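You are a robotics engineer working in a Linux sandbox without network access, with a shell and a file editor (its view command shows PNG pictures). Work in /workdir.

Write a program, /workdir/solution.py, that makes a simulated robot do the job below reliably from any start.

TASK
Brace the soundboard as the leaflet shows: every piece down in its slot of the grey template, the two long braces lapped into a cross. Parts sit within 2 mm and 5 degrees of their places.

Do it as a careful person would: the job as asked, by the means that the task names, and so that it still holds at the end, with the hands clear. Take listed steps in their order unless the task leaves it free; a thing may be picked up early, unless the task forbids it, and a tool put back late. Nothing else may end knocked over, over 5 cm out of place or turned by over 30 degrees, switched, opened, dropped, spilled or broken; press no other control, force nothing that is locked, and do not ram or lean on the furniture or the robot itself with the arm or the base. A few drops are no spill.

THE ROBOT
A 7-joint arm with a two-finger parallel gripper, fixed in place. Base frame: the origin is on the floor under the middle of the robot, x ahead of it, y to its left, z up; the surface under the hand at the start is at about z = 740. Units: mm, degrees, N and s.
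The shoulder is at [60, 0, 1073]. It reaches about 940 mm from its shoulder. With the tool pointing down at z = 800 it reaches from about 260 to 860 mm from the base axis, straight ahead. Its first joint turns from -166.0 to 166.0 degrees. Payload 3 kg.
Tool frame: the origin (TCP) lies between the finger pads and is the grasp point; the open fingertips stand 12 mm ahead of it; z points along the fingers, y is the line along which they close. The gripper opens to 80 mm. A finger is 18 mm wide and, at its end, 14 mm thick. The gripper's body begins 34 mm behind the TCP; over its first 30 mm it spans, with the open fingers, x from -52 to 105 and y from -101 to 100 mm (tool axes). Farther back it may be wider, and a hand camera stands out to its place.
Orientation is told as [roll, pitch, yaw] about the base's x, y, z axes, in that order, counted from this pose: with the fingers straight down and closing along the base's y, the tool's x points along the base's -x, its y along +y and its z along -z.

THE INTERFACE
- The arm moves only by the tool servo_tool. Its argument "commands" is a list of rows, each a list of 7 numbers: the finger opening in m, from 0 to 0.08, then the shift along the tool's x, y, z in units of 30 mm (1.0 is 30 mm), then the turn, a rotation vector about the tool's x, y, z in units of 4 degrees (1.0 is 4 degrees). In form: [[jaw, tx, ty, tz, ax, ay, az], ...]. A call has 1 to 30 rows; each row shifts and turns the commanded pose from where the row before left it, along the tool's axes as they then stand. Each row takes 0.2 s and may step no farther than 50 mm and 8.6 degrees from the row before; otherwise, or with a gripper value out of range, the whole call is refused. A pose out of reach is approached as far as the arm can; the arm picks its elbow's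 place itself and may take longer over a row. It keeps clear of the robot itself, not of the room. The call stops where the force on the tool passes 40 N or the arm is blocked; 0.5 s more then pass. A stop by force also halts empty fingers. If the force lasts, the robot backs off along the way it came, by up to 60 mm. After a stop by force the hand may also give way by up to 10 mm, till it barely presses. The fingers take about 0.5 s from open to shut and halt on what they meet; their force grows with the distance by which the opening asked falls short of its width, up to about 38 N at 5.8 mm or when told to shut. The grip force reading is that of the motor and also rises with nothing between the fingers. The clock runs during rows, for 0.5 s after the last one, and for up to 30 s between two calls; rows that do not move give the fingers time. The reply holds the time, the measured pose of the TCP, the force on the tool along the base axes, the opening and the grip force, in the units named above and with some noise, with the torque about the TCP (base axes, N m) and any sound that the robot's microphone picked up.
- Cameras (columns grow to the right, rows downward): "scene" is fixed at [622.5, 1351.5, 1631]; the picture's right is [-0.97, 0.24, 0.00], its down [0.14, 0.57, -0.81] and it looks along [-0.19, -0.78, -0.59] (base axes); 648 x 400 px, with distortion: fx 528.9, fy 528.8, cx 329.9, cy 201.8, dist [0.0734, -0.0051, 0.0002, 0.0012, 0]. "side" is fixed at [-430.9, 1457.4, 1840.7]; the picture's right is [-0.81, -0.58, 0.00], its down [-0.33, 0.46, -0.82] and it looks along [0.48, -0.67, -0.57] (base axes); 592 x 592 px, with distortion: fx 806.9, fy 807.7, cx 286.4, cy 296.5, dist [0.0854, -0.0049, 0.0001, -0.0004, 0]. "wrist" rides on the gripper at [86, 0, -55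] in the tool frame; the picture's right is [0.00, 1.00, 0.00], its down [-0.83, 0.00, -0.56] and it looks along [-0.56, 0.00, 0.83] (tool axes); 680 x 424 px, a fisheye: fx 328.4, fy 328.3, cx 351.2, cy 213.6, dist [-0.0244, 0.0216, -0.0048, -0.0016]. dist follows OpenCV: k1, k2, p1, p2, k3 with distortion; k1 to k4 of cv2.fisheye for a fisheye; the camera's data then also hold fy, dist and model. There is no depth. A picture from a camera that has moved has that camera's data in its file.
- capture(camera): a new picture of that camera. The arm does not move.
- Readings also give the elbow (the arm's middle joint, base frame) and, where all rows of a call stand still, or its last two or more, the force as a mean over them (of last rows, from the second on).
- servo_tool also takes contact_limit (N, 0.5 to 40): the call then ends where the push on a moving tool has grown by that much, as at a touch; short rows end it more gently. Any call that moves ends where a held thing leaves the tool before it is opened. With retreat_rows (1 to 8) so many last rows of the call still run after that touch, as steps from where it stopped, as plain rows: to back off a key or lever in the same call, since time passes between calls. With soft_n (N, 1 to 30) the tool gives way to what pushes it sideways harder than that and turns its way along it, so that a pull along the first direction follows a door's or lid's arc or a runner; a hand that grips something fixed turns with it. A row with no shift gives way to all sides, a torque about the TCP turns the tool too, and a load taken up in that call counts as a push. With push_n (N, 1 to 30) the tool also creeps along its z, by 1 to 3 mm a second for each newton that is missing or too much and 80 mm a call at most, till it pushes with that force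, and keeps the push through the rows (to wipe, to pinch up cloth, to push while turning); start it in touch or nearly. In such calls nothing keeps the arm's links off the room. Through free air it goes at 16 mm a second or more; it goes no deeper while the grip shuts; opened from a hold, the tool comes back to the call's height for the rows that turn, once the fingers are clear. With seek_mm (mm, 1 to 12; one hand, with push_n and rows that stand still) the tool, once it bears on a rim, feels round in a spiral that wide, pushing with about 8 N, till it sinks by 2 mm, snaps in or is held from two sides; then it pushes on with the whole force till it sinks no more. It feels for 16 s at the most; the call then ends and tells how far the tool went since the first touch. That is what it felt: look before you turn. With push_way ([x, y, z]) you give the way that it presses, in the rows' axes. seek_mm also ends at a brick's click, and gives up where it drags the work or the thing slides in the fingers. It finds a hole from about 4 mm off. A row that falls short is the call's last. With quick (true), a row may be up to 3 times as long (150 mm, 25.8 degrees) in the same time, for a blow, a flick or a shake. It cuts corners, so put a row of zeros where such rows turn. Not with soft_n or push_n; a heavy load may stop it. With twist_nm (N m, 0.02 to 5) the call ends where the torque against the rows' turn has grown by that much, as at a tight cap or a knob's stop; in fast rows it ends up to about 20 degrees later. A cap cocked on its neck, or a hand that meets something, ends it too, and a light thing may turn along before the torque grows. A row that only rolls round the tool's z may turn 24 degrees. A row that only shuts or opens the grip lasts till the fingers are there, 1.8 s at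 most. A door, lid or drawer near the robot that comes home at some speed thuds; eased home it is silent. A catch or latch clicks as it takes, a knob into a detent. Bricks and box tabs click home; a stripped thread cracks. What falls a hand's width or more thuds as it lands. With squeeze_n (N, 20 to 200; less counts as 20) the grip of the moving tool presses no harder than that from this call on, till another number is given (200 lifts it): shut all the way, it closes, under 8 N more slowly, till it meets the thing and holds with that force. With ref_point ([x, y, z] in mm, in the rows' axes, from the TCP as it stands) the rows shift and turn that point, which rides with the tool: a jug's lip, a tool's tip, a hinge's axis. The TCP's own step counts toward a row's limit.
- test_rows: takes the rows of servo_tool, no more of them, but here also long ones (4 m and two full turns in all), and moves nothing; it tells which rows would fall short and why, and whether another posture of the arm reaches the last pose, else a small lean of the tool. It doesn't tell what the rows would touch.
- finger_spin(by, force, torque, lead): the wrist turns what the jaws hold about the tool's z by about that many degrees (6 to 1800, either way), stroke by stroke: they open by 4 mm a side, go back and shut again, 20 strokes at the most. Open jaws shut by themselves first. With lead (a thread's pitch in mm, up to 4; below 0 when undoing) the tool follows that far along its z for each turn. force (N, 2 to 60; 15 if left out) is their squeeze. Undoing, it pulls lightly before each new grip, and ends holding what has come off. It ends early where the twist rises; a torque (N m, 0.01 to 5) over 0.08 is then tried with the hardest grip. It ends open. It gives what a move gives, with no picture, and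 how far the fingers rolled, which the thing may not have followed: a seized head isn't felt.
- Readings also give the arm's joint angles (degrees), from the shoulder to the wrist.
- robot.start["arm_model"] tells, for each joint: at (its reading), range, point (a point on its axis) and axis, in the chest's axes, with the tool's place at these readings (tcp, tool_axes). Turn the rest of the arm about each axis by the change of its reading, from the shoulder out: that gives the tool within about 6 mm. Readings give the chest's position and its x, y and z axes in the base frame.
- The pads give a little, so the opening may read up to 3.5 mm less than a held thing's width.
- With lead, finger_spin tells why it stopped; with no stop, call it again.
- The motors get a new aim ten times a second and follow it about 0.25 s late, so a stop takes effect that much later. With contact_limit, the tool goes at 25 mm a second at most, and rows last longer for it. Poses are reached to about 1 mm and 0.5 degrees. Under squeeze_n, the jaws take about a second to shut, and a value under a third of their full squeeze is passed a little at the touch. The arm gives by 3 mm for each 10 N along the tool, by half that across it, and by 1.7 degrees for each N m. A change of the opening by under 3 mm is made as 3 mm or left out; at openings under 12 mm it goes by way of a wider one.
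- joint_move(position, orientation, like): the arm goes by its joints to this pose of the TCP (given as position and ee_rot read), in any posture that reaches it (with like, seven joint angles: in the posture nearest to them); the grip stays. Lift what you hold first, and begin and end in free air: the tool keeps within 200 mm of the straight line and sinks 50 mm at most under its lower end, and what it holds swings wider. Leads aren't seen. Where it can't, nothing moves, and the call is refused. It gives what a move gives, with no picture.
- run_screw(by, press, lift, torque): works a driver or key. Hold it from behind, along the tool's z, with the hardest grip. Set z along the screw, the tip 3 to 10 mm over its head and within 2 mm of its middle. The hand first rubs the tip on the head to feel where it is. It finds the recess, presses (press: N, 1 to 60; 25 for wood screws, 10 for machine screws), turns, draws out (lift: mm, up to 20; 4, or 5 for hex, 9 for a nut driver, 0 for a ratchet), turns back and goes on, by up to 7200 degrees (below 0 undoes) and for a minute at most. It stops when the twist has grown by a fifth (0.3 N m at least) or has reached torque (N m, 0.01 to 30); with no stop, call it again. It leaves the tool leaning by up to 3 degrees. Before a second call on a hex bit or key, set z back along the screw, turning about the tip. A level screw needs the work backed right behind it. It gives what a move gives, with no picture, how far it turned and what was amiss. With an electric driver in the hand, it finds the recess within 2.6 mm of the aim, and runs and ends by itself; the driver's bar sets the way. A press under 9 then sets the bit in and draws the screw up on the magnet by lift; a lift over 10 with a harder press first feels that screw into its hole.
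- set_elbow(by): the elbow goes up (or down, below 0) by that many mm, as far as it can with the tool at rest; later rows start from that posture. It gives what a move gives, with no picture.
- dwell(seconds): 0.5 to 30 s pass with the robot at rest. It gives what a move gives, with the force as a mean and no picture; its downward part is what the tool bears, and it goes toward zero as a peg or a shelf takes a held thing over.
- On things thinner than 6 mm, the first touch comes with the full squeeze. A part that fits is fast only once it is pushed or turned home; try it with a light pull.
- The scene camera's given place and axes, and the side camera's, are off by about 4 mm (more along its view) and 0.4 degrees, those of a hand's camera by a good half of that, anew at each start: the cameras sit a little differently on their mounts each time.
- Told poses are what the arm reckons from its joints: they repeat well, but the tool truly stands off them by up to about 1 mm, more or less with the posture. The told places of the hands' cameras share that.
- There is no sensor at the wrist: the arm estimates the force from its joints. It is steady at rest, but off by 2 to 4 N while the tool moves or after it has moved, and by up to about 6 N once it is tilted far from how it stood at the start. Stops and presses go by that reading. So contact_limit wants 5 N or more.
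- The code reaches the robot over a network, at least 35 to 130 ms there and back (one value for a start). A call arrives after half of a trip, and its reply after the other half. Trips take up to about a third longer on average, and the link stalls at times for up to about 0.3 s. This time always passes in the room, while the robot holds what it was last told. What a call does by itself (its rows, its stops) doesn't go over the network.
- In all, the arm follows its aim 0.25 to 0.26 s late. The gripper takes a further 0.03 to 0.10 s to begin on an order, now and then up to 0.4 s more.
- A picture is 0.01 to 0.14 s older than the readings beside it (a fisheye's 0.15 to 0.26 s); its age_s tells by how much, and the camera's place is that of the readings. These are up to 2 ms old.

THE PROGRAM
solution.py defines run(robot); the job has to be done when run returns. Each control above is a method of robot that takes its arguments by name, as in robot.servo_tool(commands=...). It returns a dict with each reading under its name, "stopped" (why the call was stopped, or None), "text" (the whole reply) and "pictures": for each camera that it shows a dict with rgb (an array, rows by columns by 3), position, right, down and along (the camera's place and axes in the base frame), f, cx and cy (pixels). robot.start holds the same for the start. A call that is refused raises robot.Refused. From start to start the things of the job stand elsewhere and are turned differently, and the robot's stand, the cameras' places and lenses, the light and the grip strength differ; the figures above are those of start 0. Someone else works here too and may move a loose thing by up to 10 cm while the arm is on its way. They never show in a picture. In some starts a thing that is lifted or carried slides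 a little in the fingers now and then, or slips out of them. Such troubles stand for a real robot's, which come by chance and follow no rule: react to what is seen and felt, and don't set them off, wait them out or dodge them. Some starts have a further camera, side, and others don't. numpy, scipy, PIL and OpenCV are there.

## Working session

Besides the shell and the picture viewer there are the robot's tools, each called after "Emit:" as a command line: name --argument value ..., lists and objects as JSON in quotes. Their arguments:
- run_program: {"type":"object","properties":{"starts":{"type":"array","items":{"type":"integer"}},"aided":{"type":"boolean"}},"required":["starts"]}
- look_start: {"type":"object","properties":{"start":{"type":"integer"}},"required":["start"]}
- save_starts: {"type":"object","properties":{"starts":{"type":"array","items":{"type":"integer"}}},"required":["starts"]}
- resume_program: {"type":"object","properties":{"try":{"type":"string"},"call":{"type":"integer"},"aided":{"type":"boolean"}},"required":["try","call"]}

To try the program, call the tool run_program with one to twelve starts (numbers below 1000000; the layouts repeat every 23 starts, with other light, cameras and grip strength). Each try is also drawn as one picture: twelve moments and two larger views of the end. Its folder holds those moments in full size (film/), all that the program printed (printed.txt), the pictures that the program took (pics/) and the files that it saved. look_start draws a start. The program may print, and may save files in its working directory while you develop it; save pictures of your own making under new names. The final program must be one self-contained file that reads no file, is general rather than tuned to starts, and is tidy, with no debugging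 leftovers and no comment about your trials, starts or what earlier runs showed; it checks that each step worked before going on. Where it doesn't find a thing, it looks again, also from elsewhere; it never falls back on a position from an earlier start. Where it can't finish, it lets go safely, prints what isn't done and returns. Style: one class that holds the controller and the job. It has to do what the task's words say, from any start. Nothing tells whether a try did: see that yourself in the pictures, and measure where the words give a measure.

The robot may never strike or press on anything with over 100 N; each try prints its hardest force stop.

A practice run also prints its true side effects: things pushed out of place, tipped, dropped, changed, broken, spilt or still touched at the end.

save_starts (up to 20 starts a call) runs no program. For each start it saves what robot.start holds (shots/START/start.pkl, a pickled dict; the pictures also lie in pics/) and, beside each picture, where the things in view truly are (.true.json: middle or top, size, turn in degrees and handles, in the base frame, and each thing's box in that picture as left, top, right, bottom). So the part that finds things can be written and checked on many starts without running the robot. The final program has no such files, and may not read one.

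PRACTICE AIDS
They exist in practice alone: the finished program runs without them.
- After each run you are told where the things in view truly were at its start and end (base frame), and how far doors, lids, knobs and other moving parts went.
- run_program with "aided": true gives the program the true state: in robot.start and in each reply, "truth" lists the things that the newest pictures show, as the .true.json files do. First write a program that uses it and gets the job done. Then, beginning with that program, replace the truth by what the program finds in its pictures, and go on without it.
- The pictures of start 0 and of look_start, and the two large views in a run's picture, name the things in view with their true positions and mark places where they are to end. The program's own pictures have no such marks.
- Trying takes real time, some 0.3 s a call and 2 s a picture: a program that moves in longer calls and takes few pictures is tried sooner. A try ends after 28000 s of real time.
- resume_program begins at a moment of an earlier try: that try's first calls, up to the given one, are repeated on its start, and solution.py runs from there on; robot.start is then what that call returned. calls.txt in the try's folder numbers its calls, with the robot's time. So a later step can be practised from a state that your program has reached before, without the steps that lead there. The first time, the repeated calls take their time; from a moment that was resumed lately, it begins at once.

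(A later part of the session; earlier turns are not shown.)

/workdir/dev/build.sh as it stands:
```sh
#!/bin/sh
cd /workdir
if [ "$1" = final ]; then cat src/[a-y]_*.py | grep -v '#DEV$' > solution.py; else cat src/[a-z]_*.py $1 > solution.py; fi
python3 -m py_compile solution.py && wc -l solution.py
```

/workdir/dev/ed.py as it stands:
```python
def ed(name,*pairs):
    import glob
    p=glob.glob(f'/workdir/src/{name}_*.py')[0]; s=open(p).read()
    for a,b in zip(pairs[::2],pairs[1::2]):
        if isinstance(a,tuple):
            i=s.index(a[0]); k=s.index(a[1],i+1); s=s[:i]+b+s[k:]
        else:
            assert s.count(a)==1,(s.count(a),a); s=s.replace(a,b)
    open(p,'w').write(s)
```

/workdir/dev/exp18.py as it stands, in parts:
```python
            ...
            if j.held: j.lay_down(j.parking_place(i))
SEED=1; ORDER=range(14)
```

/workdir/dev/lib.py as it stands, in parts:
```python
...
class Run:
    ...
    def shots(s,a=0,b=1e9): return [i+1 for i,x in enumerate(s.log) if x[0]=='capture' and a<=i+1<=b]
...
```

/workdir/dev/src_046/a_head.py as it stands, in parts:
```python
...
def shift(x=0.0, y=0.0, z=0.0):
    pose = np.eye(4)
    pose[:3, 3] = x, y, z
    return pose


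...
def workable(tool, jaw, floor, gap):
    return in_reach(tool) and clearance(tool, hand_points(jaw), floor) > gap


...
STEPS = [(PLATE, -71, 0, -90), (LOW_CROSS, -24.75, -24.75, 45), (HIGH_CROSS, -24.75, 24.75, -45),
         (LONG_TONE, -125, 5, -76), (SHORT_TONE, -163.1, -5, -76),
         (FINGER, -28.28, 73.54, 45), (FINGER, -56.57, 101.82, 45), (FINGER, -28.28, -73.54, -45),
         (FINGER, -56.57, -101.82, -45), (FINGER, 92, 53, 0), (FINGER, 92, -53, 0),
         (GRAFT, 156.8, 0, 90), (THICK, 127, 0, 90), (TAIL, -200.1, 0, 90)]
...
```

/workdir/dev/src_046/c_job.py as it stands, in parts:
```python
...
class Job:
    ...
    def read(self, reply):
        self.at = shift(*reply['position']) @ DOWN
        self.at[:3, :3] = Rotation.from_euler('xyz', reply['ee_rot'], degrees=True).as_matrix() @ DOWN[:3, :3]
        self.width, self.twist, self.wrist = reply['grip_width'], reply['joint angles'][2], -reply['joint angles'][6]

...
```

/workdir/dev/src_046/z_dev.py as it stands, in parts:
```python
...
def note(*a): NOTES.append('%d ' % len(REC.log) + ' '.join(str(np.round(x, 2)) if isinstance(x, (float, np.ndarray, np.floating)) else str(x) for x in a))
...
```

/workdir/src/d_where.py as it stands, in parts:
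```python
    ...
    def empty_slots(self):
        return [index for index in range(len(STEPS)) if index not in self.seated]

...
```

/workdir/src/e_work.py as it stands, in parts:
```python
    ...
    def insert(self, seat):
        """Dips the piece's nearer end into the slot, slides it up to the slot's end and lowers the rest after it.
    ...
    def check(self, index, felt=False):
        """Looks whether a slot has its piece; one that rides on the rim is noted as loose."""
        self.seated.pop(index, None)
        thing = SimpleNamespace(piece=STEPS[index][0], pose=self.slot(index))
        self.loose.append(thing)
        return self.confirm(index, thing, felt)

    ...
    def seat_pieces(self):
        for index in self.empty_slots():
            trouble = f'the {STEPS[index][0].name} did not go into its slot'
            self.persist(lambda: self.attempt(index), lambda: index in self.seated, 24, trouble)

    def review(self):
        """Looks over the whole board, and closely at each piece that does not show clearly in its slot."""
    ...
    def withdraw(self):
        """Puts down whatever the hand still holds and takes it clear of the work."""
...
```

Emit:
run_program --starts '[320,322,324,329,333,327]' --aided true

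```text
start 320: the program ran to its end; ended at 2265 s after 1089 calls; force stops 0; side effects: none; picture: runs/047_start320/film.png
truly, at the start (base frame, mm): top-notched cross brace middle [266.0, 569.0, 748.0], turned 36.0 degrees; bottom-notched cross brace middle [611.0, 143.0, 748.0], turned 43.0 degrees; thick cross bar middle [689.0, 102.0, 748.0], turned -148.0 degrees; long tone bar middle [181.0, 664.0, 747.0], turned 98.0 degrees; short tone bar middle [53.0, 662.0, 747.0], turned -39.0 degrees; finger brace middle [238.0, 752.0, 746.0], turned 142.0 degrees; finger brace middle [5.0, 631.0, 746.0], turned -133.0 degrees; finger brace middle [131.0, 574.0, 746.0], turned -117.0 degrees; finger brace middle [617.0, -16.0, 746.0], turned -139.0 degrees; finger brace middle [799.0, 213.0, 746.0], turned 61.0 degrees; finger brace middle [618.0, -134.0, 746.0], turned 63.0 degrees; flat neck graft middle [760.0, -85.0, 744.0], turned 162.0 degrees; tail block middle [76.0, 475.0, 755.0], turned -83.0 degrees; dark bridge plate middle [796.0, 90.0, 753.0], turned -48.0 degrees
truly, at the end (base frame, mm): top-notched cross brace middle [382.0, 297.0, 763.0], turned 0.0 degrees; bottom-notched cross brace middle [417.0, 332.0, 763.0], turned -90.0 degrees; thick cross bar middle [506.0, 207.0, 763.0], turned -135.0 degrees; long tone bar middle [332.0, 389.0, 762.0], turned 59.0 degrees; short tone bar middle [298.0, 408.0, 762.0], turned -121.0 degrees; finger brace middle [450.0, 369.0, 761.0], turned -180.0 degrees; finger brace middle [445.0, 194.0, 761.0], turned 135.0 degrees; finger brace middle [449.0, 409.0, 761.0], turned -180.0 degrees; finger brace middle [305.0, 265.0, 761.0], turned -90.0 degrees; finger brace middle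 [520.0, 269.0, 761.0], turned 135.0 degrees; finger brace middle [345.0, 265.0, 761.0], turned -90.0 degrees; flat neck graft middle [528.0, 186.0, 759.0], turned -135.0 degrees; tail block middle [276.0, 439.0, 770.0], turned -135.0 degrees; dark bridge plate middle [367.0, 348.0, 757.0], turned -45.0 degrees; bracing leaflet middle [696.0, 492.0, 873.0], turned -48.0 degrees
calls 1089 cpu 82 seated 14

start 322: the program ran to its end; ended at 2046 s after 964 calls; force stops 0; side effects: none; picture: runs/047_start322/film.png
truly, at the start (base frame, mm): top-notched cross brace middle [398.0, 506.0, 748.0], turned -2.0 degrees; bottom-notched cross brace middle [424.0, -21.0, 748.0], turned -2.0 degrees; thick cross bar middle [503.0, -60.0, 748.0], turned 1.0 degrees; long tone bar middle [413.0, 570.0, 747.0], turned 6.0 degrees; short tone bar middle [259.0, 585.0, 747.0], turned -53.0 degrees; finger brace middle [356.0, 607.0, 746.0], turned -177.0 degrees; finger brace middle [598.0, 509.0, 746.0], turned -43.0 degrees; finger brace middle [319.0, 719.0, 746.0], turned -143.0 degrees; finger brace middle [401.0, -245.0, 746.0], turned 103.0 degrees; finger brace middle [496.0, -285.0, 746.0], turned -173.0 degrees; finger brace middle [500.0, -228.0, 746.0], turned 120.0 degrees; flat neck graft middle [308.0, -133.0, 744.0], turned -151.0 degrees; tail block middle [482.0, 654.0, 755.0], turned -92.0 degrees; dark bridge plate middle [505.0, -145.0, 753.0], turned -110.0 degrees; bracing leaflet middle [752.0, 176.0, 873.0], turned -91.0 degrees
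truly, at the end (base frame, mm): top-notched cross brace middle [381.0, 240.0, 763.0], turned -45.0 degrees; bottom-notched cross brace middle [430.0, 240.0, 763.0], turned -135.0 degrees; thick cross bar middle [405.0, 88.0, 763.0], turned 0.0 degrees; long tone bar middle [411.0, 340.0, 762.0], turned 14.0 degrees; short tone bar middle [399.0, 378.0, 762.0], turned -166.0 degrees; finger brace middle [507.0, 271.0, 761.0], turned 135.0 degrees; finger brace middle [479.0, 243.0, 761.0], turned -45.0 degrees; finger brace middle [331.0, 243.0, 761.0], turned -135.0 degrees; finger brace middle [303.0, 272.0, 761.0], turned -135.0 degrees; finger brace middle [352.0, 123.0, 761.0], turned -90.0 degrees; finger brace middle [458.0, 122.0, 761.0], turned 90.0 degrees; flat neck graft middle [404.0, 58.0, 759.0], turned 0.0 degrees; tail block middle [405.0, 415.0, 770.0], turned -180.0 degrees; dark bridge plate middle [405.0, 286.0, 757.0], turned -90.0 degrees; bracing leaflet middle [752.0, 176.0, 873.0], turned -91.0 degrees
calls 964 cpu 88 seated 14

start 324: the program ran to its end; ended at 1806 s after 866 calls; force stops 0; side effects: none; picture: runs/047_start324/film.png
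truly, at the start (base frame, mm): top-notched cross brace middle [247.0, 463.0, 748.0], turned 48.0 degrees; bottom-notched cross brace middle [718.0, 269.0, 748.0], turned -53.0 degrees; thick cross bar middle [788.0, -102.0, 748.0], turned 20.0 degrees; long tone bar middle [276.0, 662.0, 747.0], turned -155.0 degrees; short tone bar middle [21.0, 505.0, 747.0], turned -98.0 degrees; finger brace middle [142.0, 567.0, 746.0], turned 24.0 degrees; finger brace middle [216.0, 509.0, 746.0], turned 50.0 degrees; finger brace middle [159.0, 330.0, 746.0], turned -129.0 degrees; finger brace middle [616.0, 46.0, 746.0], turned -108.0 degrees; finger brace middle [519.0, -66.0, 746.0], turned 150.0 degrees; finger brace middle [757.0, 98.0, 746.0], turned 100.0 degrees; flat neck graft middle [665.0, 124.0, 744.0], turned 53.0 degrees; tail block middle [202.0, 704.0, 755.0], turned -139.0 degrees; dark bridge plate middle [757.0, 7.0, 753.0], turned -38.0 degrees
truly, at the end (base frame, mm): top-notched cross brace middle [417.0, 262.0, 763.0], turned 0.0 degrees; bottom-notched cross brace middle [452.0, 297.0, 763.0], turned -90.0 degrees; thick cross bar middle [542.0, 171.0, 763.0], turned 45.0 degrees; long tone bar middle [367.0, 353.0, 762.0], turned -121.0 degrees; short tone bar middle [333.0, 373.0, 762.0], turned -121.0 degrees; finger brace middle [481.0, 159.0, 761.0], turned -45.0 degrees; finger brace middle [555.0, 234.0, 761.0], turned -45.0 degrees; finger brace middle [380.0, 229.0, 761.0], turned -90.0 degrees; finger brace middle [485.0, 333.0, 761.0], turned 0.0 degrees; finger brace middle [341.0, 229.0, 761.0], turned -90.0 degrees; finger brace middle [485.0, 374.0, 761.0], turned 180.0 degrees; flat neck graft middle [563.0, 151.0, 759.0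], turned 45.0 degrees; tail block middle [311.0, 402.0, 770.0], turned -135.0 degrees; dark bridge plate middle [402.0, 312.0, 757.0], turned -45.0 degrees; bracing leaflet middle [731.0, 481.0, 873.0], turned -43.0 degrees
calls 866 cpu 84 seated 14

start 329: the program ran to its end; ended at 2123 s after 955 calls; force stops 3, the hardest at 40 N; side effects: none; picture: runs/047_start329/film.png
truly, at the start (base frame, mm): top-notched cross brace middle [123.0, 659.0, 748.0], turned -151.0 degrees; bottom-notched cross brace middle [883.0, -6.0, 748.0], turned -153.0 degrees; thick cross bar middle [678.0, 84.0, 748.0], turned 56.0 degrees; long tone bar middle [281.0, 570.0, 747.0], turned 45.0 degrees; short tone bar middle [243.0, 493.0, 747.0], turned 45.0 degrees; finger brace middle [81.0, 458.0, 746.0], turned 87.0 degrees; finger brace middle [370.0, 682.0, 746.0], turned -15.0 degrees; finger brace middle [301.0, 727.0, 746.0], turned -17.0 degrees; finger brace middle [383.0, 76.0, 746.0], turned 119.0 degrees; finger brace middle [656.0, 343.0, 746.0], turned 150.0 degrees; finger brace middle [787.0, 202.0, 746.0], turned 76.0 degrees; flat neck graft middle [669.0, -54.0, 744.0], turned 71.0 degrees; tail block middle [133.0, 509.0, 755.0], turned 2.0 degrees; dark bridge plate middle [852.0, 90.0, 753.0], turned -45.0 degrees
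truly, at the end (base frame, mm): top-notched cross brace middle [418.0, 262.0, 763.0], turned 0.0 degrees; bottom-notched cross brace middle [453.0, 297.0, 763.0], turned -90.0 degrees; thick cross bar middle [542.0, 172.0, 763.0], turned 45.0 degrees; long tone bar middle [368.0, 354.0, 762.0], turned 59.0 degrees; short tone bar middle [333.0, 373.0, 762.0], turned 59.0 degrees; finger brace middle [340.0, 229.0, 761.0], turned 90.0 degrees; finger brace middle [485.0, 374.0, 761.0], turned 0.0 degrees; finger brace middle [480.0, 159.0, 761.0], turned -45.0 degrees; finger brace middle [380.0, 229.0, 761.0], turned 90.0 degrees; finger brace middle [555.0, 235.0, 761.0], turned 135.0 degrees; finger brace middle [485.0, 334.0, 761.0], turned -180.0 degrees; flat neck graft middle [564.0, 151.0, 759.0], turned 45.0 degrees; tail block middle [311.0, 404.0, 770.0], turned 45.0 degrees; dark bridge plate middle [402.0, 312.0, 757.0], turned -45.0 degrees; bracing leaflet middle [757.0, 467.0, 873.0], turned -49.0 degrees
calls 955 cpu 111 seated 14

start 333: the program ran to its end; ended at 2208 s after 1021 calls; force stops 0; side effects: none; picture: runs/047_start333/film.png
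truly, at the start (base frame, mm): top-notched cross brace middle [569.0, 313.0, 748.0], turned 0.0 degrees; bottom-notched cross brace middle [523.0, -432.0, 748.0], turned 91.0 degrees; thick cross bar middle [737.0, -266.0, 748.0], turned 11.0 degrees; long tone bar middle [621.0, 390.0, 747.0], turned 162.0 degrees; short tone bar middle [670.0, 284.0, 747.0], turned 6.0 degrees; finger brace middle [505.0, 372.0, 746.0], turned 163.0 degrees; finger brace middle [446.0, 474.0, 746.0], turned -174.0 degrees; finger brace middle [610.0, 491.0, 746.0], turned -166.0 degrees; finger brace middle [613.0, -383.0, 746.0], turned -105.0 degrees; finger brace middle [688.0, -475.0, 746.0], turned 19.0 degrees; finger brace middle [474.0, -312.0, 746.0], turned -1.0 degrees; flat neck graft middle [582.0, -224.0, 744.0], turned -2.0 degrees; tail block middle [606.0, 550.0, 755.0], turned -163.0 degrees; dark bridge plate middle [728.0, -384.0, 753.0], turned -86.0 degrees; wooden rest middle [728.0, -384.0, 745.0], turned 4.0 degrees
truly, at the end (base frame, mm): top-notched cross brace middle [580.0, 40.0, 763.0], turned -45.0 degrees; bottom-notched cross brace middle [630.0, 40.0, 763.0], turned -135.0 degrees; thick cross bar middle [604.0, -112.0, 763.0], turned 0.0 degrees; long tone bar middle [610.0, 140.0, 762.0], turned -166.0 degrees; short tone bar middle [600.0, 178.0, 762.0], turned 14.0 degrees; finger brace middle [679.0, 43.0, 761.0], turned 135.0 degrees; finger brace middle [503.0, 71.0, 761.0], turned -135.0 degrees; finger brace middle [707.0, 72.0, 761.0], turned 135.0 degrees; finger brace middle [658.0, -78.0, 761.0], turned -90.0 degrees; finger brace middle [552.0, -78.0, 761.0], turned 90.0 degrees; finger brace middle [531.0, 43.0, 761.0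], turned 45.0 degrees; flat neck graft middle [605.0, -142.0, 759.0], turned 0.0 degrees; tail block middle [606.0, 215.0, 770.0], turned -180.0 degrees; dark bridge plate middle [605.0, 86.0, 757.0], turned -90.0 degrees; bracing leaflet middle [928.0, 49.0, 873.0], turned -84.0 degrees
calls 1021 cpu 142 seated 14

start 327: the program ran to its end; ended at 2241 s after 1054 calls; force stops 0; side effects: none; picture: runs/047_start327/film.png
truly, at the start (base frame, mm): top-notched cross brace middle [416.0, 491.0, 748.0], turned 42.0 degrees; bottom-notched cross brace middle [782.0, 105.0, 748.0], turned 47.0 degrees; thick cross bar middle [852.0, 123.0, 748.0], turned 49.0 degrees; long tone bar middle [529.0, 551.0, 747.0], turned -140.0 degrees; short tone bar middle [524.0, 670.0, 747.0], turned -1.0 degrees; finger brace middle [372.0, 528.0, 746.0], turned -9.0 degrees; finger brace middle [215.0, 480.0, 746.0], turned -7.0 degrees; finger brace middle [296.0, 459.0, 746.0], turned 42.0 degrees; finger brace middle [815.0, -117.0, 746.0], turned 119.0 degrees; finger brace middle [760.0, -105.0, 746.0], turned -45.0 degrees; finger brace middle [749.0, -28.0, 746.0], turned 114.0 degrees; flat neck graft middle [911.0, 68.0, 744.0], turned 65.0 degrees; tail block middle [407.0, 581.0, 755.0], turned 11.0 degrees; dark bridge plate middle [919.0, -54.0, 753.0], turned -43.0 degrees
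truly, at the end (base frame, mm): top-notched cross brace middle [559.0, 262.0, 763.0], turned 0.0 degrees; bottom-notched cross brace middle [594.0, 297.0, 763.0], turned -90.0 degrees; thick cross bar middle [683.0, 172.0, 763.0], turned 45.0 degrees; long tone bar middle [509.0, 353.0, 762.0], turned -121.0 degrees; short tone bar middle [475.0, 373.0, 762.0], turned 59.0 degrees; finger brace middle [625.0, 334.0, 761.0], turned 0.0 degrees; finger brace middle [482.0, 229.0, 761.0], turned -90.0 degrees; finger brace middle [626.0, 374.0, 761.0], turned 0.0 degrees; finger brace middle [621.0, 160.0, 761.0], turned 135.0 degrees; finger brace middle [696.0, 235.0, 761.0], turned -45.0 degrees; finger brace middle [524.0, 230.0, 762.0], turned 90.0 degrees; flat neck graft middle [705.0, 151.0, 759.0], turned 45.0 degrees; tail block middle [453.0, 403.0, 770.0], turned 45.0 degrees; dark bridge plate middle [544.0, 312.0, 757.0], turned -45.0 degrees; bracing leaflet middle [888.0, 485.0, 873.0], turned -40.0 degrees
calls 1054 cpu 96 seated 14
```

```bash
cd /workdir; python3 dev/s18.py 047 | cut -c1-300 | grep -v ': pk in ok[0-9]* pk $' | grep -v ': rollT pk in ok[0-9]* pk $'| grep -v ': pk park rollT pk in ok[0-9]* pk $' | grep -v ': pk park pk in ok[0-9]* pk $'; grep -n "DROP" runs/047_start327/trace.txt
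```

```text
047_start320 drops 14 pk 
  52 bridge plate 0.8: pk 
  85 X1 -0.8: pk park rollT pk NOTIN park pk in ok241 pk 
  256 X2 2.0: pk in A341 pk 
  597 F 2.5: pk park pk in ok647 rollT pk 
  669 F 0.8: rollF pk park rollT pk in ok734 pk 
  751 F -1.5: pk !slipped_out_of_t pk in ok820 pk 
  886 neck graft 2.0: m no pk !slipped_out_of_t pk in ok950 pk 
  1032 tail block -2.0: pk park rollT pk in ok1089
047_start322 drops 14 pk 
  48 bridge plate 5.0: rub0.0 pk 
  153 X2 -2.0: !does_not_lie_as_ pk park pk in ok232 pk 
  292 short tone bar 1.5: rollF pk park rollT pk in ok352 pk 
  481 F 2.5: pk in ok512 pk !slipped_out_of_t pk 
  897 tail block 2.5: pk park rollT rollT pk in ok964
047_start324 drops 14 pk 
  51 bridge plate 1.5: rub-0.1 pk 
  87 X1 2.5: pk park rollT pk in ok144 pk park pk 
  223 long tone bar -0.8: m no gone m no dragT gone pk park rollT pk in ok325 pk 
  385 F -0.8: m ok399 pk 
  413 F 2.0: rollT pk park rollT pk in ok486 pk park pk 
  566 F 0.8: pk in ok606 rollT pk 
  751 neck graft -2.5: m ok765 pk 
  831 tail block 3.5: pk in ok866
047_start327 drops 14 pk park pk 
  68 bridge plate 2.5: rub-0.3 pk 
  102 X1 -2.0: pk park rollT rollT gone rollT pk in ok202 pk 
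  218 X2 5.0: pk in ok252 pk park pk 
  281 long tone bar 0.8: pk in ok317 pk park pk 
  416 F -3.5: m A460 pk 
  474 F 2.5: !does_not_lie_as_ pk in ok523 pk 
  538 F 2.5: dragT gone pk park rollT pk in ok624 pk 
  640 F -3.5: m no dragT gone m ok687 pk 
  701 F 2.5: !does_not_lie_as_ pk in ok751 pk 
  767 F -1.5: rollT rollT gone rollT pk park rollT pk in ok870 pk park pk 
  1016 tail block 3.5: pk in ok1054
047_start329 drops 14 pk 
  54 bridge plate 2.0: FORCE71 rub-0.2 pk 
  282 short tone bar -0.8: m ok296 pk park pk park pk 
  341 F 0.8: m A388 pk 
  550 F -5.0: m no dragT gone m no FORCE610 dragT gone m no dragT gone m no dragT gone m no FORCE700 dragT gone m ok716 pk 
  732 F 0.8: m ok746 pk 
  903 tail block 2.5: pk park pk in ok955
047_start333 drops 14 pk 
  53 bridge plate -2.5: rub-0.3 pk 
  86 X1 1.5: m A128 pk 
  144 X2 2.0: m B199 pk 
  213 long tone bar -2.0: m no dragT gone pk park rollT rollT pk in ok311 pk 
  326 short tone bar -1.5: pk park rollT rollT rollT pk in ok410 pk 
  424 F 2.5: rollT dragT pk park rollT rollT rollT pk in ok539 pk 
  555 F -2.0: m ok569 pk 
  635 F 2.5: m no dragT gone pk park rollT pk in ok731 pk 
  794 F -3.5: pk in ok836 dragT pk 
  859 neck graft -3.5: dragT gone m ok901 pk 
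  967 tail block 3.5: pk park rollT pk in ok1021
28:68 DROP bridge plate 2.5
52:102 DROP top-notched cross brace -2.0
122:218 DROP bottom-notched cross brace 5.0
164:281 DROP long tone bar 0.8
212:348 DROP short tone bar 2.0
260:416 DROP finger brace -3.5
305:474 DROP finger brace 2.5
356:538 DROP finger brace 2.5
425:640 DROP finger brace -3.5
472:701 DROP finger brace 2.5
523:767 DROP finger brace -1.5
605:900 DROP neck graft -3.5
653:966 DROP thick cross bar 0.8
692:1016 DROP tail block 3.5
```

```bash
cd /workdir; sed -n '420,462p' runs/047_start327/trace.txt | cut -c1-170; grep -n review runs/047_start327/trace.txt; echo; awk '$1>=550 && $1<=716' runs/047_start329/trace.txt | grep -v "find_pieces\|missing\|trim\|any_grasp" | cut -c1-150 | head -48
```

```text
633    width 5.8 7.0 axis 1 [ 72.34 504.68 758.4  100.96   0.1    0.2 ]
634 pick finger brace(214.2 480.3 740.1 173.2)0.94 . . . -> None
637    in hand [-0.08 -0.11  0.11] [0.   0.06 0.03] 0.89
637    grip [ 1.08 -0.09 18.35] slot [0.38 0.08 0.01] -0.03 0.44
637 aim_at_slot 8 (482.0 229.6 755.1 90.0) -> (481.9 230.0 755.1 90.0)
640 DROP finger brace -3.5
640 attempt TROUBLE the finger brace slipped (test)
650 find_pieces . . 240 -> None
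650    missing ['finger brace']
650 recover -> None
654    in slot finger brace(481.5 230.3 757.0 -90.0)0.81
654    side finger brace(481.5 230.3 757.0 -90.0)0.81 [0. 0. 1.]
656    in slot finger brace(484.4 230.3 758.4 -90.0)0.85
656 inspect finger brace(484.4 230.3 758.4 -90.0)0.85 False -> .
656    ends [3.2  3.39] [-0.66  2.39] 43.42
656 check 8 -> False
658    in slot finger brace(481.8 230.2 755.4 -90.0)0.31
658    side finger brace(483.0 230.2 757.9 -90.4)0.78 [0.01 0.56 0.83]
660    in slot finger brace(484.4 230.1 758.6 -90.0)0.84
660 inspect finger brace(484.4 230.1 758.6 -90.0)0.84 False -> .
660    ends [3.46 3.61] [-0.53  2.45] 44.69
662    in slot finger brace(481.5 230.1 756.9 -90.0)0.82
662    side finger brace(481.5 230.1 756.9 -90.0)0.82 [-0.  0.  1.]
665    in slot finger brace(484.4 230.0 758.5 -90.0)0.84
665 inspect finger brace(484.4 230.0 758.5 -90.0)0.84 -> .
665 any_grasp finger brace(484.4 230.0 758.5 -90.0)0.84 . -> None
665 any_grasp finger brace(484.4 230.0 758.5 -90.0)0.84 . -> None
668    along [ 0.06  0.18 -0.05] 0.04 0.9 dz None
670    trim 0 [-0.36  0.1   0.23] [0.19 0.09 0.19]
671    drag 43.53 [ 0. 30.  0.] 0.17 [1.8, -0.9, 0.9]
672    dragged [30.3  0.4  0. ] [-0.1, 0.9, -0.2]
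673 drag_clear finger brace(510.6 230.4 756.8 -90.0)0.84 . . -> True
675    side finger brace(510.6 230.3 760.1 -90.0)0.00 [0. 0. 1.]
675 inspect finger brace(510.6 230.4 756.8 -90.0)0.84 -> None
683 find_pieces . . 240 -> None
683    missing ['finger brace']
685    in slot finger brace(481.9 229.8 755.0 -90.0)0.96
685    side finger brace(481.9 229.8 755.0 -90.0)0.96 [0. 0. 1.]
687    in slot finger brace(481.7 229.8 754.8 -90.0)0.97
687 inspect finger brace(481.7 229.8 754.8 -90.0)0.97 False -> .
687    ends [-0.45 -0.2 ] [-0.18 -0.35] 0.34
687 check 8 -> True
689    side finger brace(760.8 -105.0 740.0 134.6)0.96 [-0.  0.  1.]

550 DROP finger brace -5.0
550 attempt TROUBLE the finger brace slipped (test)
560 recover -> None
563    in slot finger brace(554.4 234.5 757.9 -45.0)0.82
563    side finger brace(554.4 234.5 757.9 -45.0)0.82 [-0.12  0.    0.99]
565    in slot finger brace(556.5 236.2 758.0 -44.9)0.87
565 inspect finger brace(556.5 236.2 758.0 -44.9)0.87 False -> .
565    ends [2.97 3.03] [-0.28  2.41] 43.2
565 check 9 -> False
567    in slot finger brace(554.8 234.3 754.9 -45.0)0.32
567    side finger brace(556.2 235.5 757.7 -45.3)0.78 [0.   0.58 0.81]
569    in slot finger brace(556.7 236.0 758.4 -45.0)0.81
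569 inspect finger brace(556.7 236.0 758.4 -45.0)0.81 False -> .
569    ends [3.47 3.39] [0.01 2.44] 43.99
571    in slot finger brace(554.3 233.7 752.1 -45.0)0.65
571    side finger brace(557.0 236.6 757.9 -43.8)0.75 [-0.03  0.68  0.73]
573    in slot finger brace(556.7 236.0 758.7 -44.9)0.81
573 inspect finger brace(556.7 236.0 758.7 -44.9)0.81 -> .
575    along [-0.15 -0.08  0.17] 0.21 0.91 dz None
578    drag 42.7 [15.   25.98  0.  ] 0.7 [2.5, 2.2, -0.3]
579    dragged [28.6  8.  -0.3] [0.6, 1.8, -0.2]
580 drag_clear finger brace(582.4 241.1 757.1 -44.9)0.81 . . -> True
582    side finger brace(582.4 241.2 760.0 -44.9)0.00 [0. 0. 1.]
582 inspect finger brace(582.4 241.1 757.1 -44.9)0.81 -> None
593    in slot finger brace(554.7 234.5 755.2 -45.0)0.35
593    side finger brace(556.0 235.6 757.1 -45.3)0.78 [0.01 0.55 0.84]
595    in slot finger brace(556.4 236.1 758.7 -44.9)0.86
595 inspect finger brace(556.4 236.1 758.7 -44.9)0.86 False -> .
595    ends [3.67 3.68] [-0.31  2.31] 43.67
595 check 9 -> False
597    in slot finger brace(554.3 234.4 758.3 -45.0)0.77
597    side finger brace(554.3 234.4 758.3 -45.0)0.77 [-0.12  0.    0.99]
600    in slot finger brace(556.5 236.1 758.4 -44.9)0.84
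600 inspect finger brace(556.5 236.1 758.4 -44.9)0.84 False -> .
600    ends [3.4  3.48] [-0.17  2.33] 43.42
602    in slot finger brace(554.6 234.7 757.4 -45.0)0.34
602    side finger brace(556.2 235.7 757.6 -45.0)0.77 [0.   0.57 0.82]
604    in slot finger brace(556.7 236.3 758.5 -44.8)0.83
604 inspect finger brace(556.7 236.3 758.5 -44.8)0.83 -> .
606    along [-0.04 -0.11  0.16] 0.03 0.95 dz None
609    drag 44.12 [15.   25.98  0.  ] 0.56 [1.2, -0.2, 3.9]
610    stop: stopped in row 5: the force on the tool passed its limit at 40 N (the readings are from af z=780.2 w=0.0 [2.0, -0.3, 4.5]
610    dragged [6.1 1.4 0.8] [2.0, -0.3, 4.5]
611 drag_clear finger brace(559.8 234.7 756.8 -44.8)0.83 . . -> True
613    side finger brace(558.1 237.2 761.4 -49.7)0.75 [-0.16  0.97  0.21]
615    side finger brace(557.2 237.5 762.8 -44.9)0.50 [ 0.01  0.99 -0.14]
615 inspect finger brace(559.8 234.7 756.8 -44.8)0.83 -> None
625    in slot finger brace(554.5 234.7 755.2 -45.0)0.36
```

```bash
cd /workdir; cat > /tmp/t.py <<'EOF'
exec(open('/workdir/dev/lib.py').read())
R=Run('047_start327')
last=None
for n in R.shots(590):
    for t in R.log[n-1][2].get('truth') or []:
        if 'finger' in t['name'] and norm(np.array(t['centre'][:2])-[524,230])<6:
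            s={k:v for k,v in t.items() if k not in('box','name','boxes')}
            if s!=last: print(n,s)
            last=s
EOF
python3 /tmp/t.py | cut -c1-260 | head; awk '$1>=605 && $1<=624' runs/047_start327/trace.txt | cut -c1-150
```

```text
624 {'centre': [522.0, 229.0, 761.0], 'size': [42.0, 7.0, 12.0], 'yaw': 90.0, 'tilt': 0, 'foot_top_z': [755.0, 767.0]}
675 {'centre': [524.0, 230.0, 762.0], 'size': [42.0, 7.0, 12.0], 'yaw': 90.0, 'tilt': 44, 'foot_top_z': [756.0, 769.0]}
606    along [ 0.4   0.08 -0.11] -0.04 0.89 dz -0.37
608    trim 0 [-0.01  0.05  0.09] [ 0.  -0.2 -0.1]
609    trim 0 [-0.33 -0.42  0.29] [ 0.  -0.1 -0.1]
610    width 5.8 7.0 axis 1 [ 58.35 466.94 758.3   42.55   0.    -0.2 ]
611 pick finger brace(304.7 397.1 740.0 100.8)0.95 . . . -> None
614    in hand [ 1.23  0.45 -0.44] [ 0.02 -0.11 -0.14] 0.85
614    grip [-0.41  0.38 18.31] slot [0.29 0.27 0.08] 0.03 0.87
614 aim_at_slot 7 (522.0 229.6 755.1 90.0) -> (521.7 229.9 755.2 90.1)
618    trim 2 [ 0.08 -0.15  0.2 ] [-0.21  0.07 -0.1 ]
619    tap 0 0 0.12 [ 0.5  -0.26] [ 0.09 -0.1   0.1 ] [-0.4, 3.7, 0.2]
619 insert (521.7 229.9 755.2 90.1) -> True
624    in slot finger brace(522.1 229.2 754.7 -90.0)0.99
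624 inspect finger brace(522.1 229.2 754.7 -90.0)0.99 True -> .
624    ends [-0.4  -0.31] [0.46 0.13] 0.12
624 check 7 True -> True
```

```bash
cd /workdir; grep -h -B1 "   ends" runs/047*/trace.txt | grep -v "^--" | paste - - | grep -v "True ->" | sed 's/inspect//; s/([^)]*)/ /; s/-> \.//' | awk '$NF<6' | cut -c1-120; echo; grep -h -B1 "   ends" runs/047*/trace.txt runs/045*/trace.txt | grep -v "^--" | paste - - | grep -v "False ->" | grep -v plate | sed 's/.*)\(0\.[0-9]*\|1\.[0-9]*\) .*/\1/' | sort -n | head -8 | tr '\n' ' '; echo; grep -h review runs/045*/trace.txt | sed 's/.*review//' | tr -d '[]' | awk '{m=$2>$3?$2:$3; print m, $1}' | sort -n | head -20 | tr '\n' ';'
```

```text
67  bridge plate 0.88 False 	67    ends [1.84 1.92] [-0.03  0.11] 0.89
270  bottom-notched cross brace 0.77 False 	270    ends [5.03 9.3 ] [-0.78  0.66] 1.03
307  bottom-notched cross brace 0.93 False 	307    ends [4.55 0.69] [-0.8   0.46] 0.79
369  long tone bar 0.92 False 	369    ends [0.21 5.15] [1.41 0.01] 1.77
901  neck graft 0.81 False 	901    ends [-0.38  5.01] [ 2.62 -0.08] 3.11
905  neck graft 0.82 False 	905    ends [-0.18  4.48] [ 2.7  -0.04] 2.68
62  bridge plate 0.79 False 	62    ends [5.33 5.63] [-0.95  3.44] 0.56
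567  finger brace 0.86 False 	567    ends [4.87 4.85] [-1.09  0.62] 3.7
701  finger brace 0.87 False 	701    ends [4.84 4.63] [ 3.84 -2.07] 1.07
763  neck graft 0.82 False 	763    ends [4.76 4.83] [4.   1.03] 3.19
188  bottom-notched cross brace 0.85 False 	188    ends [4.41 4.8 ] [-0.71  0.56] 1.73
399  finger brace 0.90 False 	399    ends [-0.41 -0.21] [-0.2   0.04] 0.32
646  finger brace 0.84 False 	646    ends [4.42 4.77] [ 1.04 -2.37] 0.53
765  neck graft 0.93 False 	765    ends [-0.44 -0.57] [ 0.12 -0.03] 0.14
795  thick cross bar 0.89 False 	795    ends [4.98 4.95] [0.84 3.34] 0.49
845  tail block 0.83 False 	845    ends [4.5  4.42] [-3.5   3.48] 0.59
295  long tone bar 0.79 False 	295    ends [4.92 5.03] [-1.87 -1.78] 0.34
435  finger brace 0.81 False 	435    ends [0.55 4.64] [1.81 0.25] 5.6
488  finger brace 0.83 False 	488    ends [4.72 4.71] [-2.17  2.2 ] 0.23
500  finger brace 0.78 False 	500    ends [5.16 4.84] [-2.03  2.2 ] 0.45
687  finger brace 0.97 False 	687    ends [-0.45 -0.2 ] [-0.18 -0.35] 0.34
716  finger brace 0.82 False 	716    ends [4.78 4.59] [-1.26 -2.23] 0.33
728  finger brace 0.84 False 	728    ends [4.75 4.49] [-1.31 -1.99] 1.58
914  neck graft 0.90 False 	914    ends [4.86 4.05] [-0.9 -3.6] 0.56
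980  thick cross bar 0.83 False 	980    ends [0.2 4.7] [2.62 0.3 ] 1.44
1030  tail block 0.77 False 	1030    ends [4.4  4.58] [-1.18  3.53] 1.03
172  bottom-notched cross brace 0.72 False 	172    ends [5.17 9.83] [4.03 0.94] 1.14
296  short tone bar 0.92 False 	296    ends [-0.05 -0.21] [0.45 0.33] 0.16
416  finger brace 0.81 False 	416    ends [4.8  4.59] [-0.99 -2.14] 1.34
467  finger brace 0.76 False 	467    ends [0.49 4.83] [5.12 0.26] 5.92
716  finger brace 0.91 False 	716    ends [-0.07 -0.2 ] [-0.3   0.16] 0.19
746  finger brace 0.92 False 	746    ends [-0.07 -0.11] [-0.16  0.24] 0.1
775  neck graft 0.65 False 	775    ends [5.21 4.71] [-3.    5.03] 0.95
67  bridge plate 0.74 False 	67    ends [3.95 3.68] [ 0.24 -1.73] 4.14
101  top-notched cross brace 0.96 False 	101    ends [4.73 0.31] [-2.05  0.38] 0.91
106  top-notched cross brace 0.90 False 	106    ends [4.66 0.03] [-1.56  0.5 ] 0.95
569  finger brace 0.92 False 	569    ends [-0.3  -0.01] [-0.51  0.49] 0.41
809  finger brace 0.72 False 	809    ends [4.7  5.14] [3.15 2.83] 2.28
901  neck graft 0.93 False 	901    ends [-0.39 -0.37] [ 0.11 -0.36] 0.01

0.80 0.81 0.82 0.82 0.83 0.83 0.84 0.85 
0. 11;0. 11;0. 11;0. 11;0. 11;0. 11;0. 11;0. 11;0. 11;0. 13;0. 13;0. 13;0.55 9;0.62 10;0.68 6;0.69 10;0.73 12;0.74 9;0.75 3;0.76 5;
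```

```bash
cd /workdir; cat > /tmp/e.py <<'EOF'
import sys; sys.path.insert(0,'/workdir/dev')
from ed import ed
ed('e',
'''        roll = (np.degrees(np.arctan2(thing.pose[2, 1], thing.pose[2, 2])) + 45) % 90 - 45
''','''        across, up = thing.pose[2, 1:3]
        roll = np.degrees(np.arctan(across / up if abs(across / piece.width) < abs(up / piece.height) else -up / across))
''',
'''        tool = next((tool for _, tool in tools
                     if all(workable(shift(*way * share) @ tool, 0, floor, -1) for share in (0, 0.3, 0.6, 1))), None)
''','''        tool = next((tool for gap in (1.5, -1) for _, tool in tools
                     if all(workable(shift(*way * share) @ tool, 0, floor, gap) for share in (0, 0.3, 0.6, 1))), None)
''',
'''        above = tool @ shift(z=-9)
''','''        above = tool @ shift(z=-12)
''',
'''self.aim @ shift(z=9), 1.5)''','''self.aim @ shift(z=12), 1.5)''',
('''    def review(self):''','''    def withdraw'''),
'''    def review(self):
        """Looks once more at each piece that could have been knocked. Tells whether all of them are still seated."""
        self.restless = False
        for index in range(2, len(STEPS)):          # the plate lies sunk, and the lap holds the lower brace
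            with suppress(RuntimeError, ValueError):
                self.check(index)
        return not self.empty_slots()

''',
'''            with suppress(RuntimeError):
                self.review()
            self.seat_pieces()
''','''            for _ in range(2):
                if self.review():
                    break
                self.seat_pieces()
''')
EOF
python3 /tmp/e.py; awk 'length>120' src/[a-e]*.py | grep -v '#DEV'
```

```text
        roll = np.degrees(np.arctan(across / up if abs(across / piece.width) < abs(up / piece.height) else -up / across))
```

```bash
cd /workdir; cat > /tmp/e.py <<'EOF'
import sys; sys.path.insert(0,'/workdir/dev')
from ed import ed
ed('e',
'''        roll = np.degrees(np.arctan(across / up if abs(across / piece.width) < abs(up / piece.height) else -up / across))
''','''        tipped = abs(across) * piece.height > abs(up) * piece.width
        roll = np.degrees(np.arctan(-up / across if tipped else across / up))
''')
EOF
python3 /tmp/e.py; python3 - <<'EOF'
s=open('/workdir/dev/exp18.py').read()
s=s.replace("SEED=1; ORDER","    note('REVIEW'); print('review', j.review()); j.seat_pieces(); j.withdraw()\nSEED=2; ORDER")
open('/workdir/dev/exp18.py','w').write(s)
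EOF
tail -5 dev/exp18.py; dev/build.sh dev/exp18.py
```

```text
            if i<2: return
            j.recover()
            if j.held: j.lay_down(j.parking_place(i))
    note('REVIEW'); print('review', j.review()); j.seat_pieces(); j.withdraw()
SEED=2; ORDER=range(14)
1809 solution.py
```

Emit:
run_program --starts '[320,322,324,329,297,299]' --aided true

```text
start 320: the program ran to its end; ended at 2258 s after 1077 calls; force stops 1, the hardest at 40 N; side effects: none; picture: runs/048_start320/film.png
truly, at the start (base frame, mm): top-notched cross brace middle [266.0, 569.0, 748.0], turned 36.0 degrees; bottom-notched cross brace middle [611.0, 143.0, 748.0], turned 43.0 degrees; thick cross bar middle [689.0, 102.0, 748.0], turned -148.0 degrees; long tone bar middle [181.0, 664.0, 747.0], turned 98.0 degrees; short tone bar middle [53.0, 662.0, 747.0], turned -39.0 degrees; finger brace middle [238.0, 752.0, 746.0], turned 142.0 degrees; finger brace middle [5.0, 631.0, 746.0], turned -133.0 degrees; finger brace middle [131.0, 574.0, 746.0], turned -117.0 degrees; finger brace middle [617.0, -16.0, 746.0], turned -139.0 degrees; finger brace middle [799.0, 213.0, 746.0], turned 61.0 degrees; finger brace middle [618.0, -134.0, 746.0], turned 63.0 degrees; flat neck graft middle [760.0, -85.0, 744.0], turned 162.0 degrees; tail block middle [76.0, 475.0, 755.0], turned -83.0 degrees; dark bridge plate middle [796.0, 90.0, 753.0], turned -48.0 degrees
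truly, at the end (base frame, mm): top-notched cross brace middle [382.0, 297.0, 763.0], turned 0.0 degrees; bottom-notched cross brace middle [417.0, 332.0, 763.0], turned -90.0 degrees; thick cross bar middle [507.0, 207.0, 763.0], turned -135.0 degrees; long tone bar middle [332.0, 389.0, 762.0], turned 59.0 degrees; short tone bar middle [298.0, 408.0, 762.0], turned -121.0 degrees; finger brace middle [450.0, 409.0, 761.0], turned 180.0 degrees; finger brace middle [444.0, 195.0, 761.0], turned 135.0 degrees; finger brace middle [449.0, 369.0, 761.0], turned 180.0 degrees; finger brace middle [345.0, 265.0, 761.0], turned -90.0 degrees; finger brace middle [305.0, 265.0, 761.0], turned -90.0 degrees; finger brace middle [519.0, 270.0, 761.0], turned 135.0 degrees; flat neck graft middle [528.0, 187.0, 759.0], turned -135.0 degrees; tail block middle [275.0, 438.0, 770.0], turned -135.0 degrees; dark bridge plate middle [367.0, 348.0, 757.0], turned -45.0 degrees
review True
calls 1077 cpu 96 seated 14

start 322: the program ran to its end; ended at 2593 s after 1217 calls; force stops 1, the hardest at 40 N; side effects: none; picture: runs/048_start322/film.png
truly, at the start (base frame, mm): top-notched cross brace middle [398.0, 506.0, 748.0], turned -2.0 degrees; bottom-notched cross brace middle [424.0, -21.0, 748.0], turned -2.0 degrees; thick cross bar middle [503.0, -60.0, 748.0], turned 1.0 degrees; long tone bar middle [413.0, 570.0, 747.0], turned 6.0 degrees; short tone bar middle [259.0, 585.0, 747.0], turned -53.0 degrees; finger brace middle [356.0, 607.0, 746.0], turned -177.0 degrees; finger brace middle [598.0, 509.0, 746.0], turned -43.0 degrees; finger brace middle [319.0, 719.0, 746.0], turned -143.0 degrees; finger brace middle [401.0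, -245.0, 746.0], turned 103.0 degrees; finger brace middle [496.0, -285.0, 746.0], turned -173.0 degrees; finger brace middle [500.0, -228.0, 746.0], turned 120.0 degrees; flat neck graft middle [308.0, -133.0, 744.0], turned -151.0 degrees; tail block middle [482.0, 654.0, 755.0], turned -92.0 degrees; dark bridge plate middle [505.0, -145.0, 753.0], turned -110.0 degrees; bracing leaflet middle [752.0, 176.0, 873.0], turned -91.0 degrees
truly, at the end (base frame, mm): top-notched cross brace middle [380.0, 239.0, 763.0], turned -45.0 degrees; bottom-notched cross brace middle [430.0, 239.0, 763.0], turned -135.0 degrees; thick cross bar middle [405.0, 88.0, 763.0], turned 0.0 degrees; long tone bar middle [411.0, 340.0, 762.0], turned 14.0 degrees; short tone bar middle [400.0, 378.0, 762.0], turned 14.0 degrees; finger brace middle [507.0, 271.0, 761.0], turned 135.0 degrees; finger brace middle [478.0, 243.0, 761.0], turned -45.0 degrees; finger brace middle [332.0, 243.0, 761.0], turned -135.0 degrees; finger brace middle [303.0, 271.0, 761.0], turned -135.0 degrees; finger brace middle [352.0, 122.0, 761.0], turned -90.0 degrees; finger brace middle [458.0, 123.0, 761.0], turned 90.0 degrees; flat neck graft middle [405.0, 58.0, 759.0], turned 180.0 degrees; tail block middle [406.0, 415.0, 770.0], turned 180.0 degrees; dark bridge plate middle [405.0, 286.0, 757.0], turned -90.0 degrees
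review True
calls 1217 cpu 148 seated 14

start 324: the program ran to its end; ended at 1946 s after 920 calls; force stops 1, the hardest at 40 N; side effects: none; picture: runs/048_start324/film.png
truly, at the start (base frame, mm): top-notched cross brace middle [247.0, 463.0, 748.0], turned 48.0 degrees; bottom-notched cross brace middle [718.0, 269.0, 748.0], turned -53.0 degrees; thick cross bar middle [788.0, -102.0, 748.0], turned 20.0 degrees; long tone bar middle [276.0, 662.0, 747.0], turned -155.0 degrees; short tone bar middle [21.0, 505.0, 747.0], turned -98.0 degrees; finger brace middle [142.0, 567.0, 746.0], turned 24.0 degrees; finger brace middle [216.0, 509.0, 746.0], turned 50.0 degrees; finger brace middle [159.0, 330.0, 746.0], turned -129.0 degrees; finger brace middle [616.0, 46.0, 746.0], turned -108.0 degrees; finger brace middle [519.0, -66.0, 746.0], turned 150.0 degrees; finger brace middle [757.0, 98.0, 746.0], turned 100.0 degrees; flat neck graft middle [665.0, 124.0, 744.0], turned 53.0 degrees; tail block middle [202.0, 704.0, 755.0], turned -139.0 degrees; dark bridge plate middle [757.0, 7.0, 753.0], turned -38.0 degrees
truly, at the end (base frame, mm): top-notched cross brace middle [418.0, 261.0, 763.0], turned 0.0 degrees; bottom-notched cross brace middle [453.0, 297.0, 763.0], turned -90.0 degrees; thick cross bar middle [542.0, 171.0, 763.0], turned 45.0 degrees; long tone bar middle [368.0, 353.0, 762.0], turned -121.0 degrees; short tone bar middle [333.0, 373.0, 762.0], turned -121.0 degrees; finger brace middle [480.0, 159.0, 761.0], turned -45.0 degrees; finger brace middle [484.0, 373.0, 761.0], turned 0.0 degrees; finger brace middle [381.0, 230.0, 761.0], turned -90.0 degrees; finger brace middle [484.0, 333.0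, 761.0], turned 0.0 degrees; finger brace middle [341.0, 230.0, 761.0], turned 90.0 degrees; finger brace middle [555.0, 235.0, 761.0], turned 135.0 degrees; flat neck graft middle [563.0, 150.0, 759.0], turned 45.0 degrees; tail block middle [311.0, 403.0, 770.0], turned -135.0 degrees; dark bridge plate middle [403.0, 312.0, 757.0], turned -45.0 degrees
review True
calls 920 cpu 83 seated 14

start 329: the program ran to its end; ended at 2691 s after 1224 calls; force stops 4, the hardest at 40 N; side effects: none; picture: runs/048_start329/film.png
truly, at the start (base frame, mm): top-notched cross brace middle [123.0, 659.0, 748.0], turned -151.0 degrees; bottom-notched cross brace middle [883.0, -6.0, 748.0], turned -153.0 degrees; thick cross bar middle [678.0, 84.0, 748.0], turned 56.0 degrees; long tone bar middle [281.0, 570.0, 747.0], turned 45.0 degrees; short tone bar middle [243.0, 493.0, 747.0], turned 45.0 degrees; finger brace middle [81.0, 458.0, 746.0], turned 87.0 degrees; finger brace middle [370.0, 682.0, 746.0], turned -15.0 degrees; finger brace middle [301.0, 727.0, 746.0], turned -17.0 degrees; finger brace middle [383.0, 76.0, 746.0], turned 119.0 degrees; finger brace middle [656.0, 343.0, 746.0], turned 150.0 degrees; finger brace middle [787.0, 202.0, 746.0], turned 76.0 degrees; flat neck graft middle [669.0, -54.0, 744.0], turned 71.0 degrees; tail block middle [133.0, 509.0, 755.0], turned 2.0 degrees; dark bridge plate middle [852.0, 90.0, 753.0], turned -45.0 degrees
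truly, at the end (base frame, mm): 
FAILED 5 320 the finger brace does not lie as it seemed to
review False
calls 1224 cpu 131 seated 14

start 297: the program ran to its end; ended at 2182 s after 993 calls; force stops 1, the hardest at 40 N; side effects: none; picture: runs/048_start297/film.png
truly, at the start (base frame, mm): top-notched cross brace middle [266.0, 569.0, 748.0], turned 36.0 degrees; bottom-notched cross brace middle [611.0, 143.0, 748.0], turned 43.0 degrees; thick cross bar middle [689.0, 102.0, 748.0], turned -148.0 degrees; long tone bar middle [181.0, 664.0, 747.0], turned 98.0 degrees; short tone bar middle [54.0, 662.0, 747.0], turned -40.0 degrees; finger brace middle [238.0, 752.0, 746.0], turned 142.0 degrees; finger brace middle [5.0, 631.0, 746.0], turned -133.0 degrees; finger brace middle [131.0, 574.0, 746.0], turned -117.0 degrees; finger brace middle [617.0, -16.0, 746.0], turned -139.0 degrees; finger brace middle [799.0, 212.0, 746.0], turned 61.0 degrees; finger brace middle [618.0, -134.0, 746.0], turned 63.0 degrees; flat neck graft middle [760.0, -85.0, 744.0], turned 162.0 degrees; tail block middle [76.0, 475.0, 755.0], turned -83.0 degrees; dark bridge plate middle [796.0, 90.0, 753.0], turned -48.0 degrees; bracing leaflet middle [696.0, 492.0, 873.0], turned -48.0 degrees
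truly, at the end (base frame, mm): top-notched cross brace middle [382.0, 297.0, 763.0], turned 0.0 degrees; bottom-notched cross brace middle [417.0, 332.0, 763.0], turned -90.0 degrees; thick cross bar middle [506.0, 207.0, 763.0], turned -135.0 degrees; long tone bar middle [332.0, 389.0, 762.0], turned 59.0 degrees; short tone bar middle [298.0, 409.0, 762.0], turned -121.0 degrees; finger brace middle [450.0, 409.0, 761.0], turned -180.0 degrees; finger brace middle [444.0, 195.0, 761.0], turned 135.0 degrees; finger brace middle [450.0, 369.0, 761.0], turned -180.0 degrees; finger brace middle [305.0, 265.0, 761.0], turned -90.0 degrees; finger brace middle [345.0, 264.0, 761.0], turned -90.0 degrees; finger brace middle [520.0, 269.0, 761.0], turned 135.0 degrees; flat neck graft middle [528.0, 186.0, 759.0], turned -135.0 degrees; tail block middle [276.0, 438.0, 770.0], turned -135.0 degrees; dark bridge plate middle [367.0, 348.0, 757.0], turned -45.0 degrees
review True
calls 993 cpu 109 seated 14

start 299: the program ran to its end; ended at 2228 s after 1040 calls; force stops 2, the hardest at 40 N; side effects: none; picture: runs/048_start299/film.png
truly, at the start (base frame, mm): top-notched cross brace middle [398.0, 506.0, 748.0], turned -2.0 degrees; bottom-notched cross brace middle [424.0, -21.0, 748.0], turned -2.0 degrees; thick cross bar middle [503.0, -60.0, 748.0], turned 1.0 degrees; long tone bar middle [413.0, 570.0, 747.0], turned 6.0 degrees; short tone bar middle [259.0, 585.0, 747.0], turned -53.0 degrees; finger brace middle [356.0, 607.0, 746.0], turned -177.0 degrees; finger brace middle [598.0, 510.0, 746.0], turned -43.0 degrees; finger brace middle [319.0, 719.0, 746.0], turned -143.0 degrees; finger brace middle [401.0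, -245.0, 746.0], turned 103.0 degrees; finger brace middle [496.0, -285.0, 746.0], turned -173.0 degrees; finger brace middle [500.0, -227.0, 746.0], turned 120.0 degrees; flat neck graft middle [308.0, -133.0, 744.0], turned -151.0 degrees; tail block middle [482.0, 654.0, 755.0], turned -92.0 degrees; dark bridge plate middle [505.0, -145.0, 753.0], turned -110.0 degrees; wooden rest middle [505.0, -145.0, 745.0], turned -20.0 degrees; bracing leaflet middle [752.0, 176.0, 873.0], turned -91.0 degrees
truly, at the end (base frame, mm): top-notched cross brace middle [380.0, 240.0, 763.0], turned -45.0 degrees; bottom-notched cross brace middle [430.0, 240.0, 763.0], turned -135.0 degrees; thick cross bar middle [405.0, 88.0, 763.0], turned 0.0 degrees; long tone bar middle [410.0, 340.0, 762.0], turned 14.0 degrees; short tone bar middle [401.0, 378.0, 762.0], turned -166.0 degrees; finger brace middle [479.0, 243.0, 761.0], turned 135.0 degrees; finger brace middle [507.0, 272.0, 761.0], turned -45.0 degrees; finger brace middle [331.0, 243.0, 761.0], turned -135.0 degrees; finger brace middle [304.0, 272.0, 761.0], turned -135.0 degrees; finger brace middle [352.0, 123.0, 761.0], turned 90.0 degrees; finger brace middle [458.0, 123.0, 761.0], turned 90.0 degrees; flat neck graft middle [405.0, 58.0, 759.0], turned 0.0 degrees; tail block middle [405.0, 415.0, 770.0], turned -180.0 degrees; dark bridge plate middle [405.0, 286.0, 757.0], turned -90.0 degrees
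review True
calls 1040 cpu 127 seated 14
```

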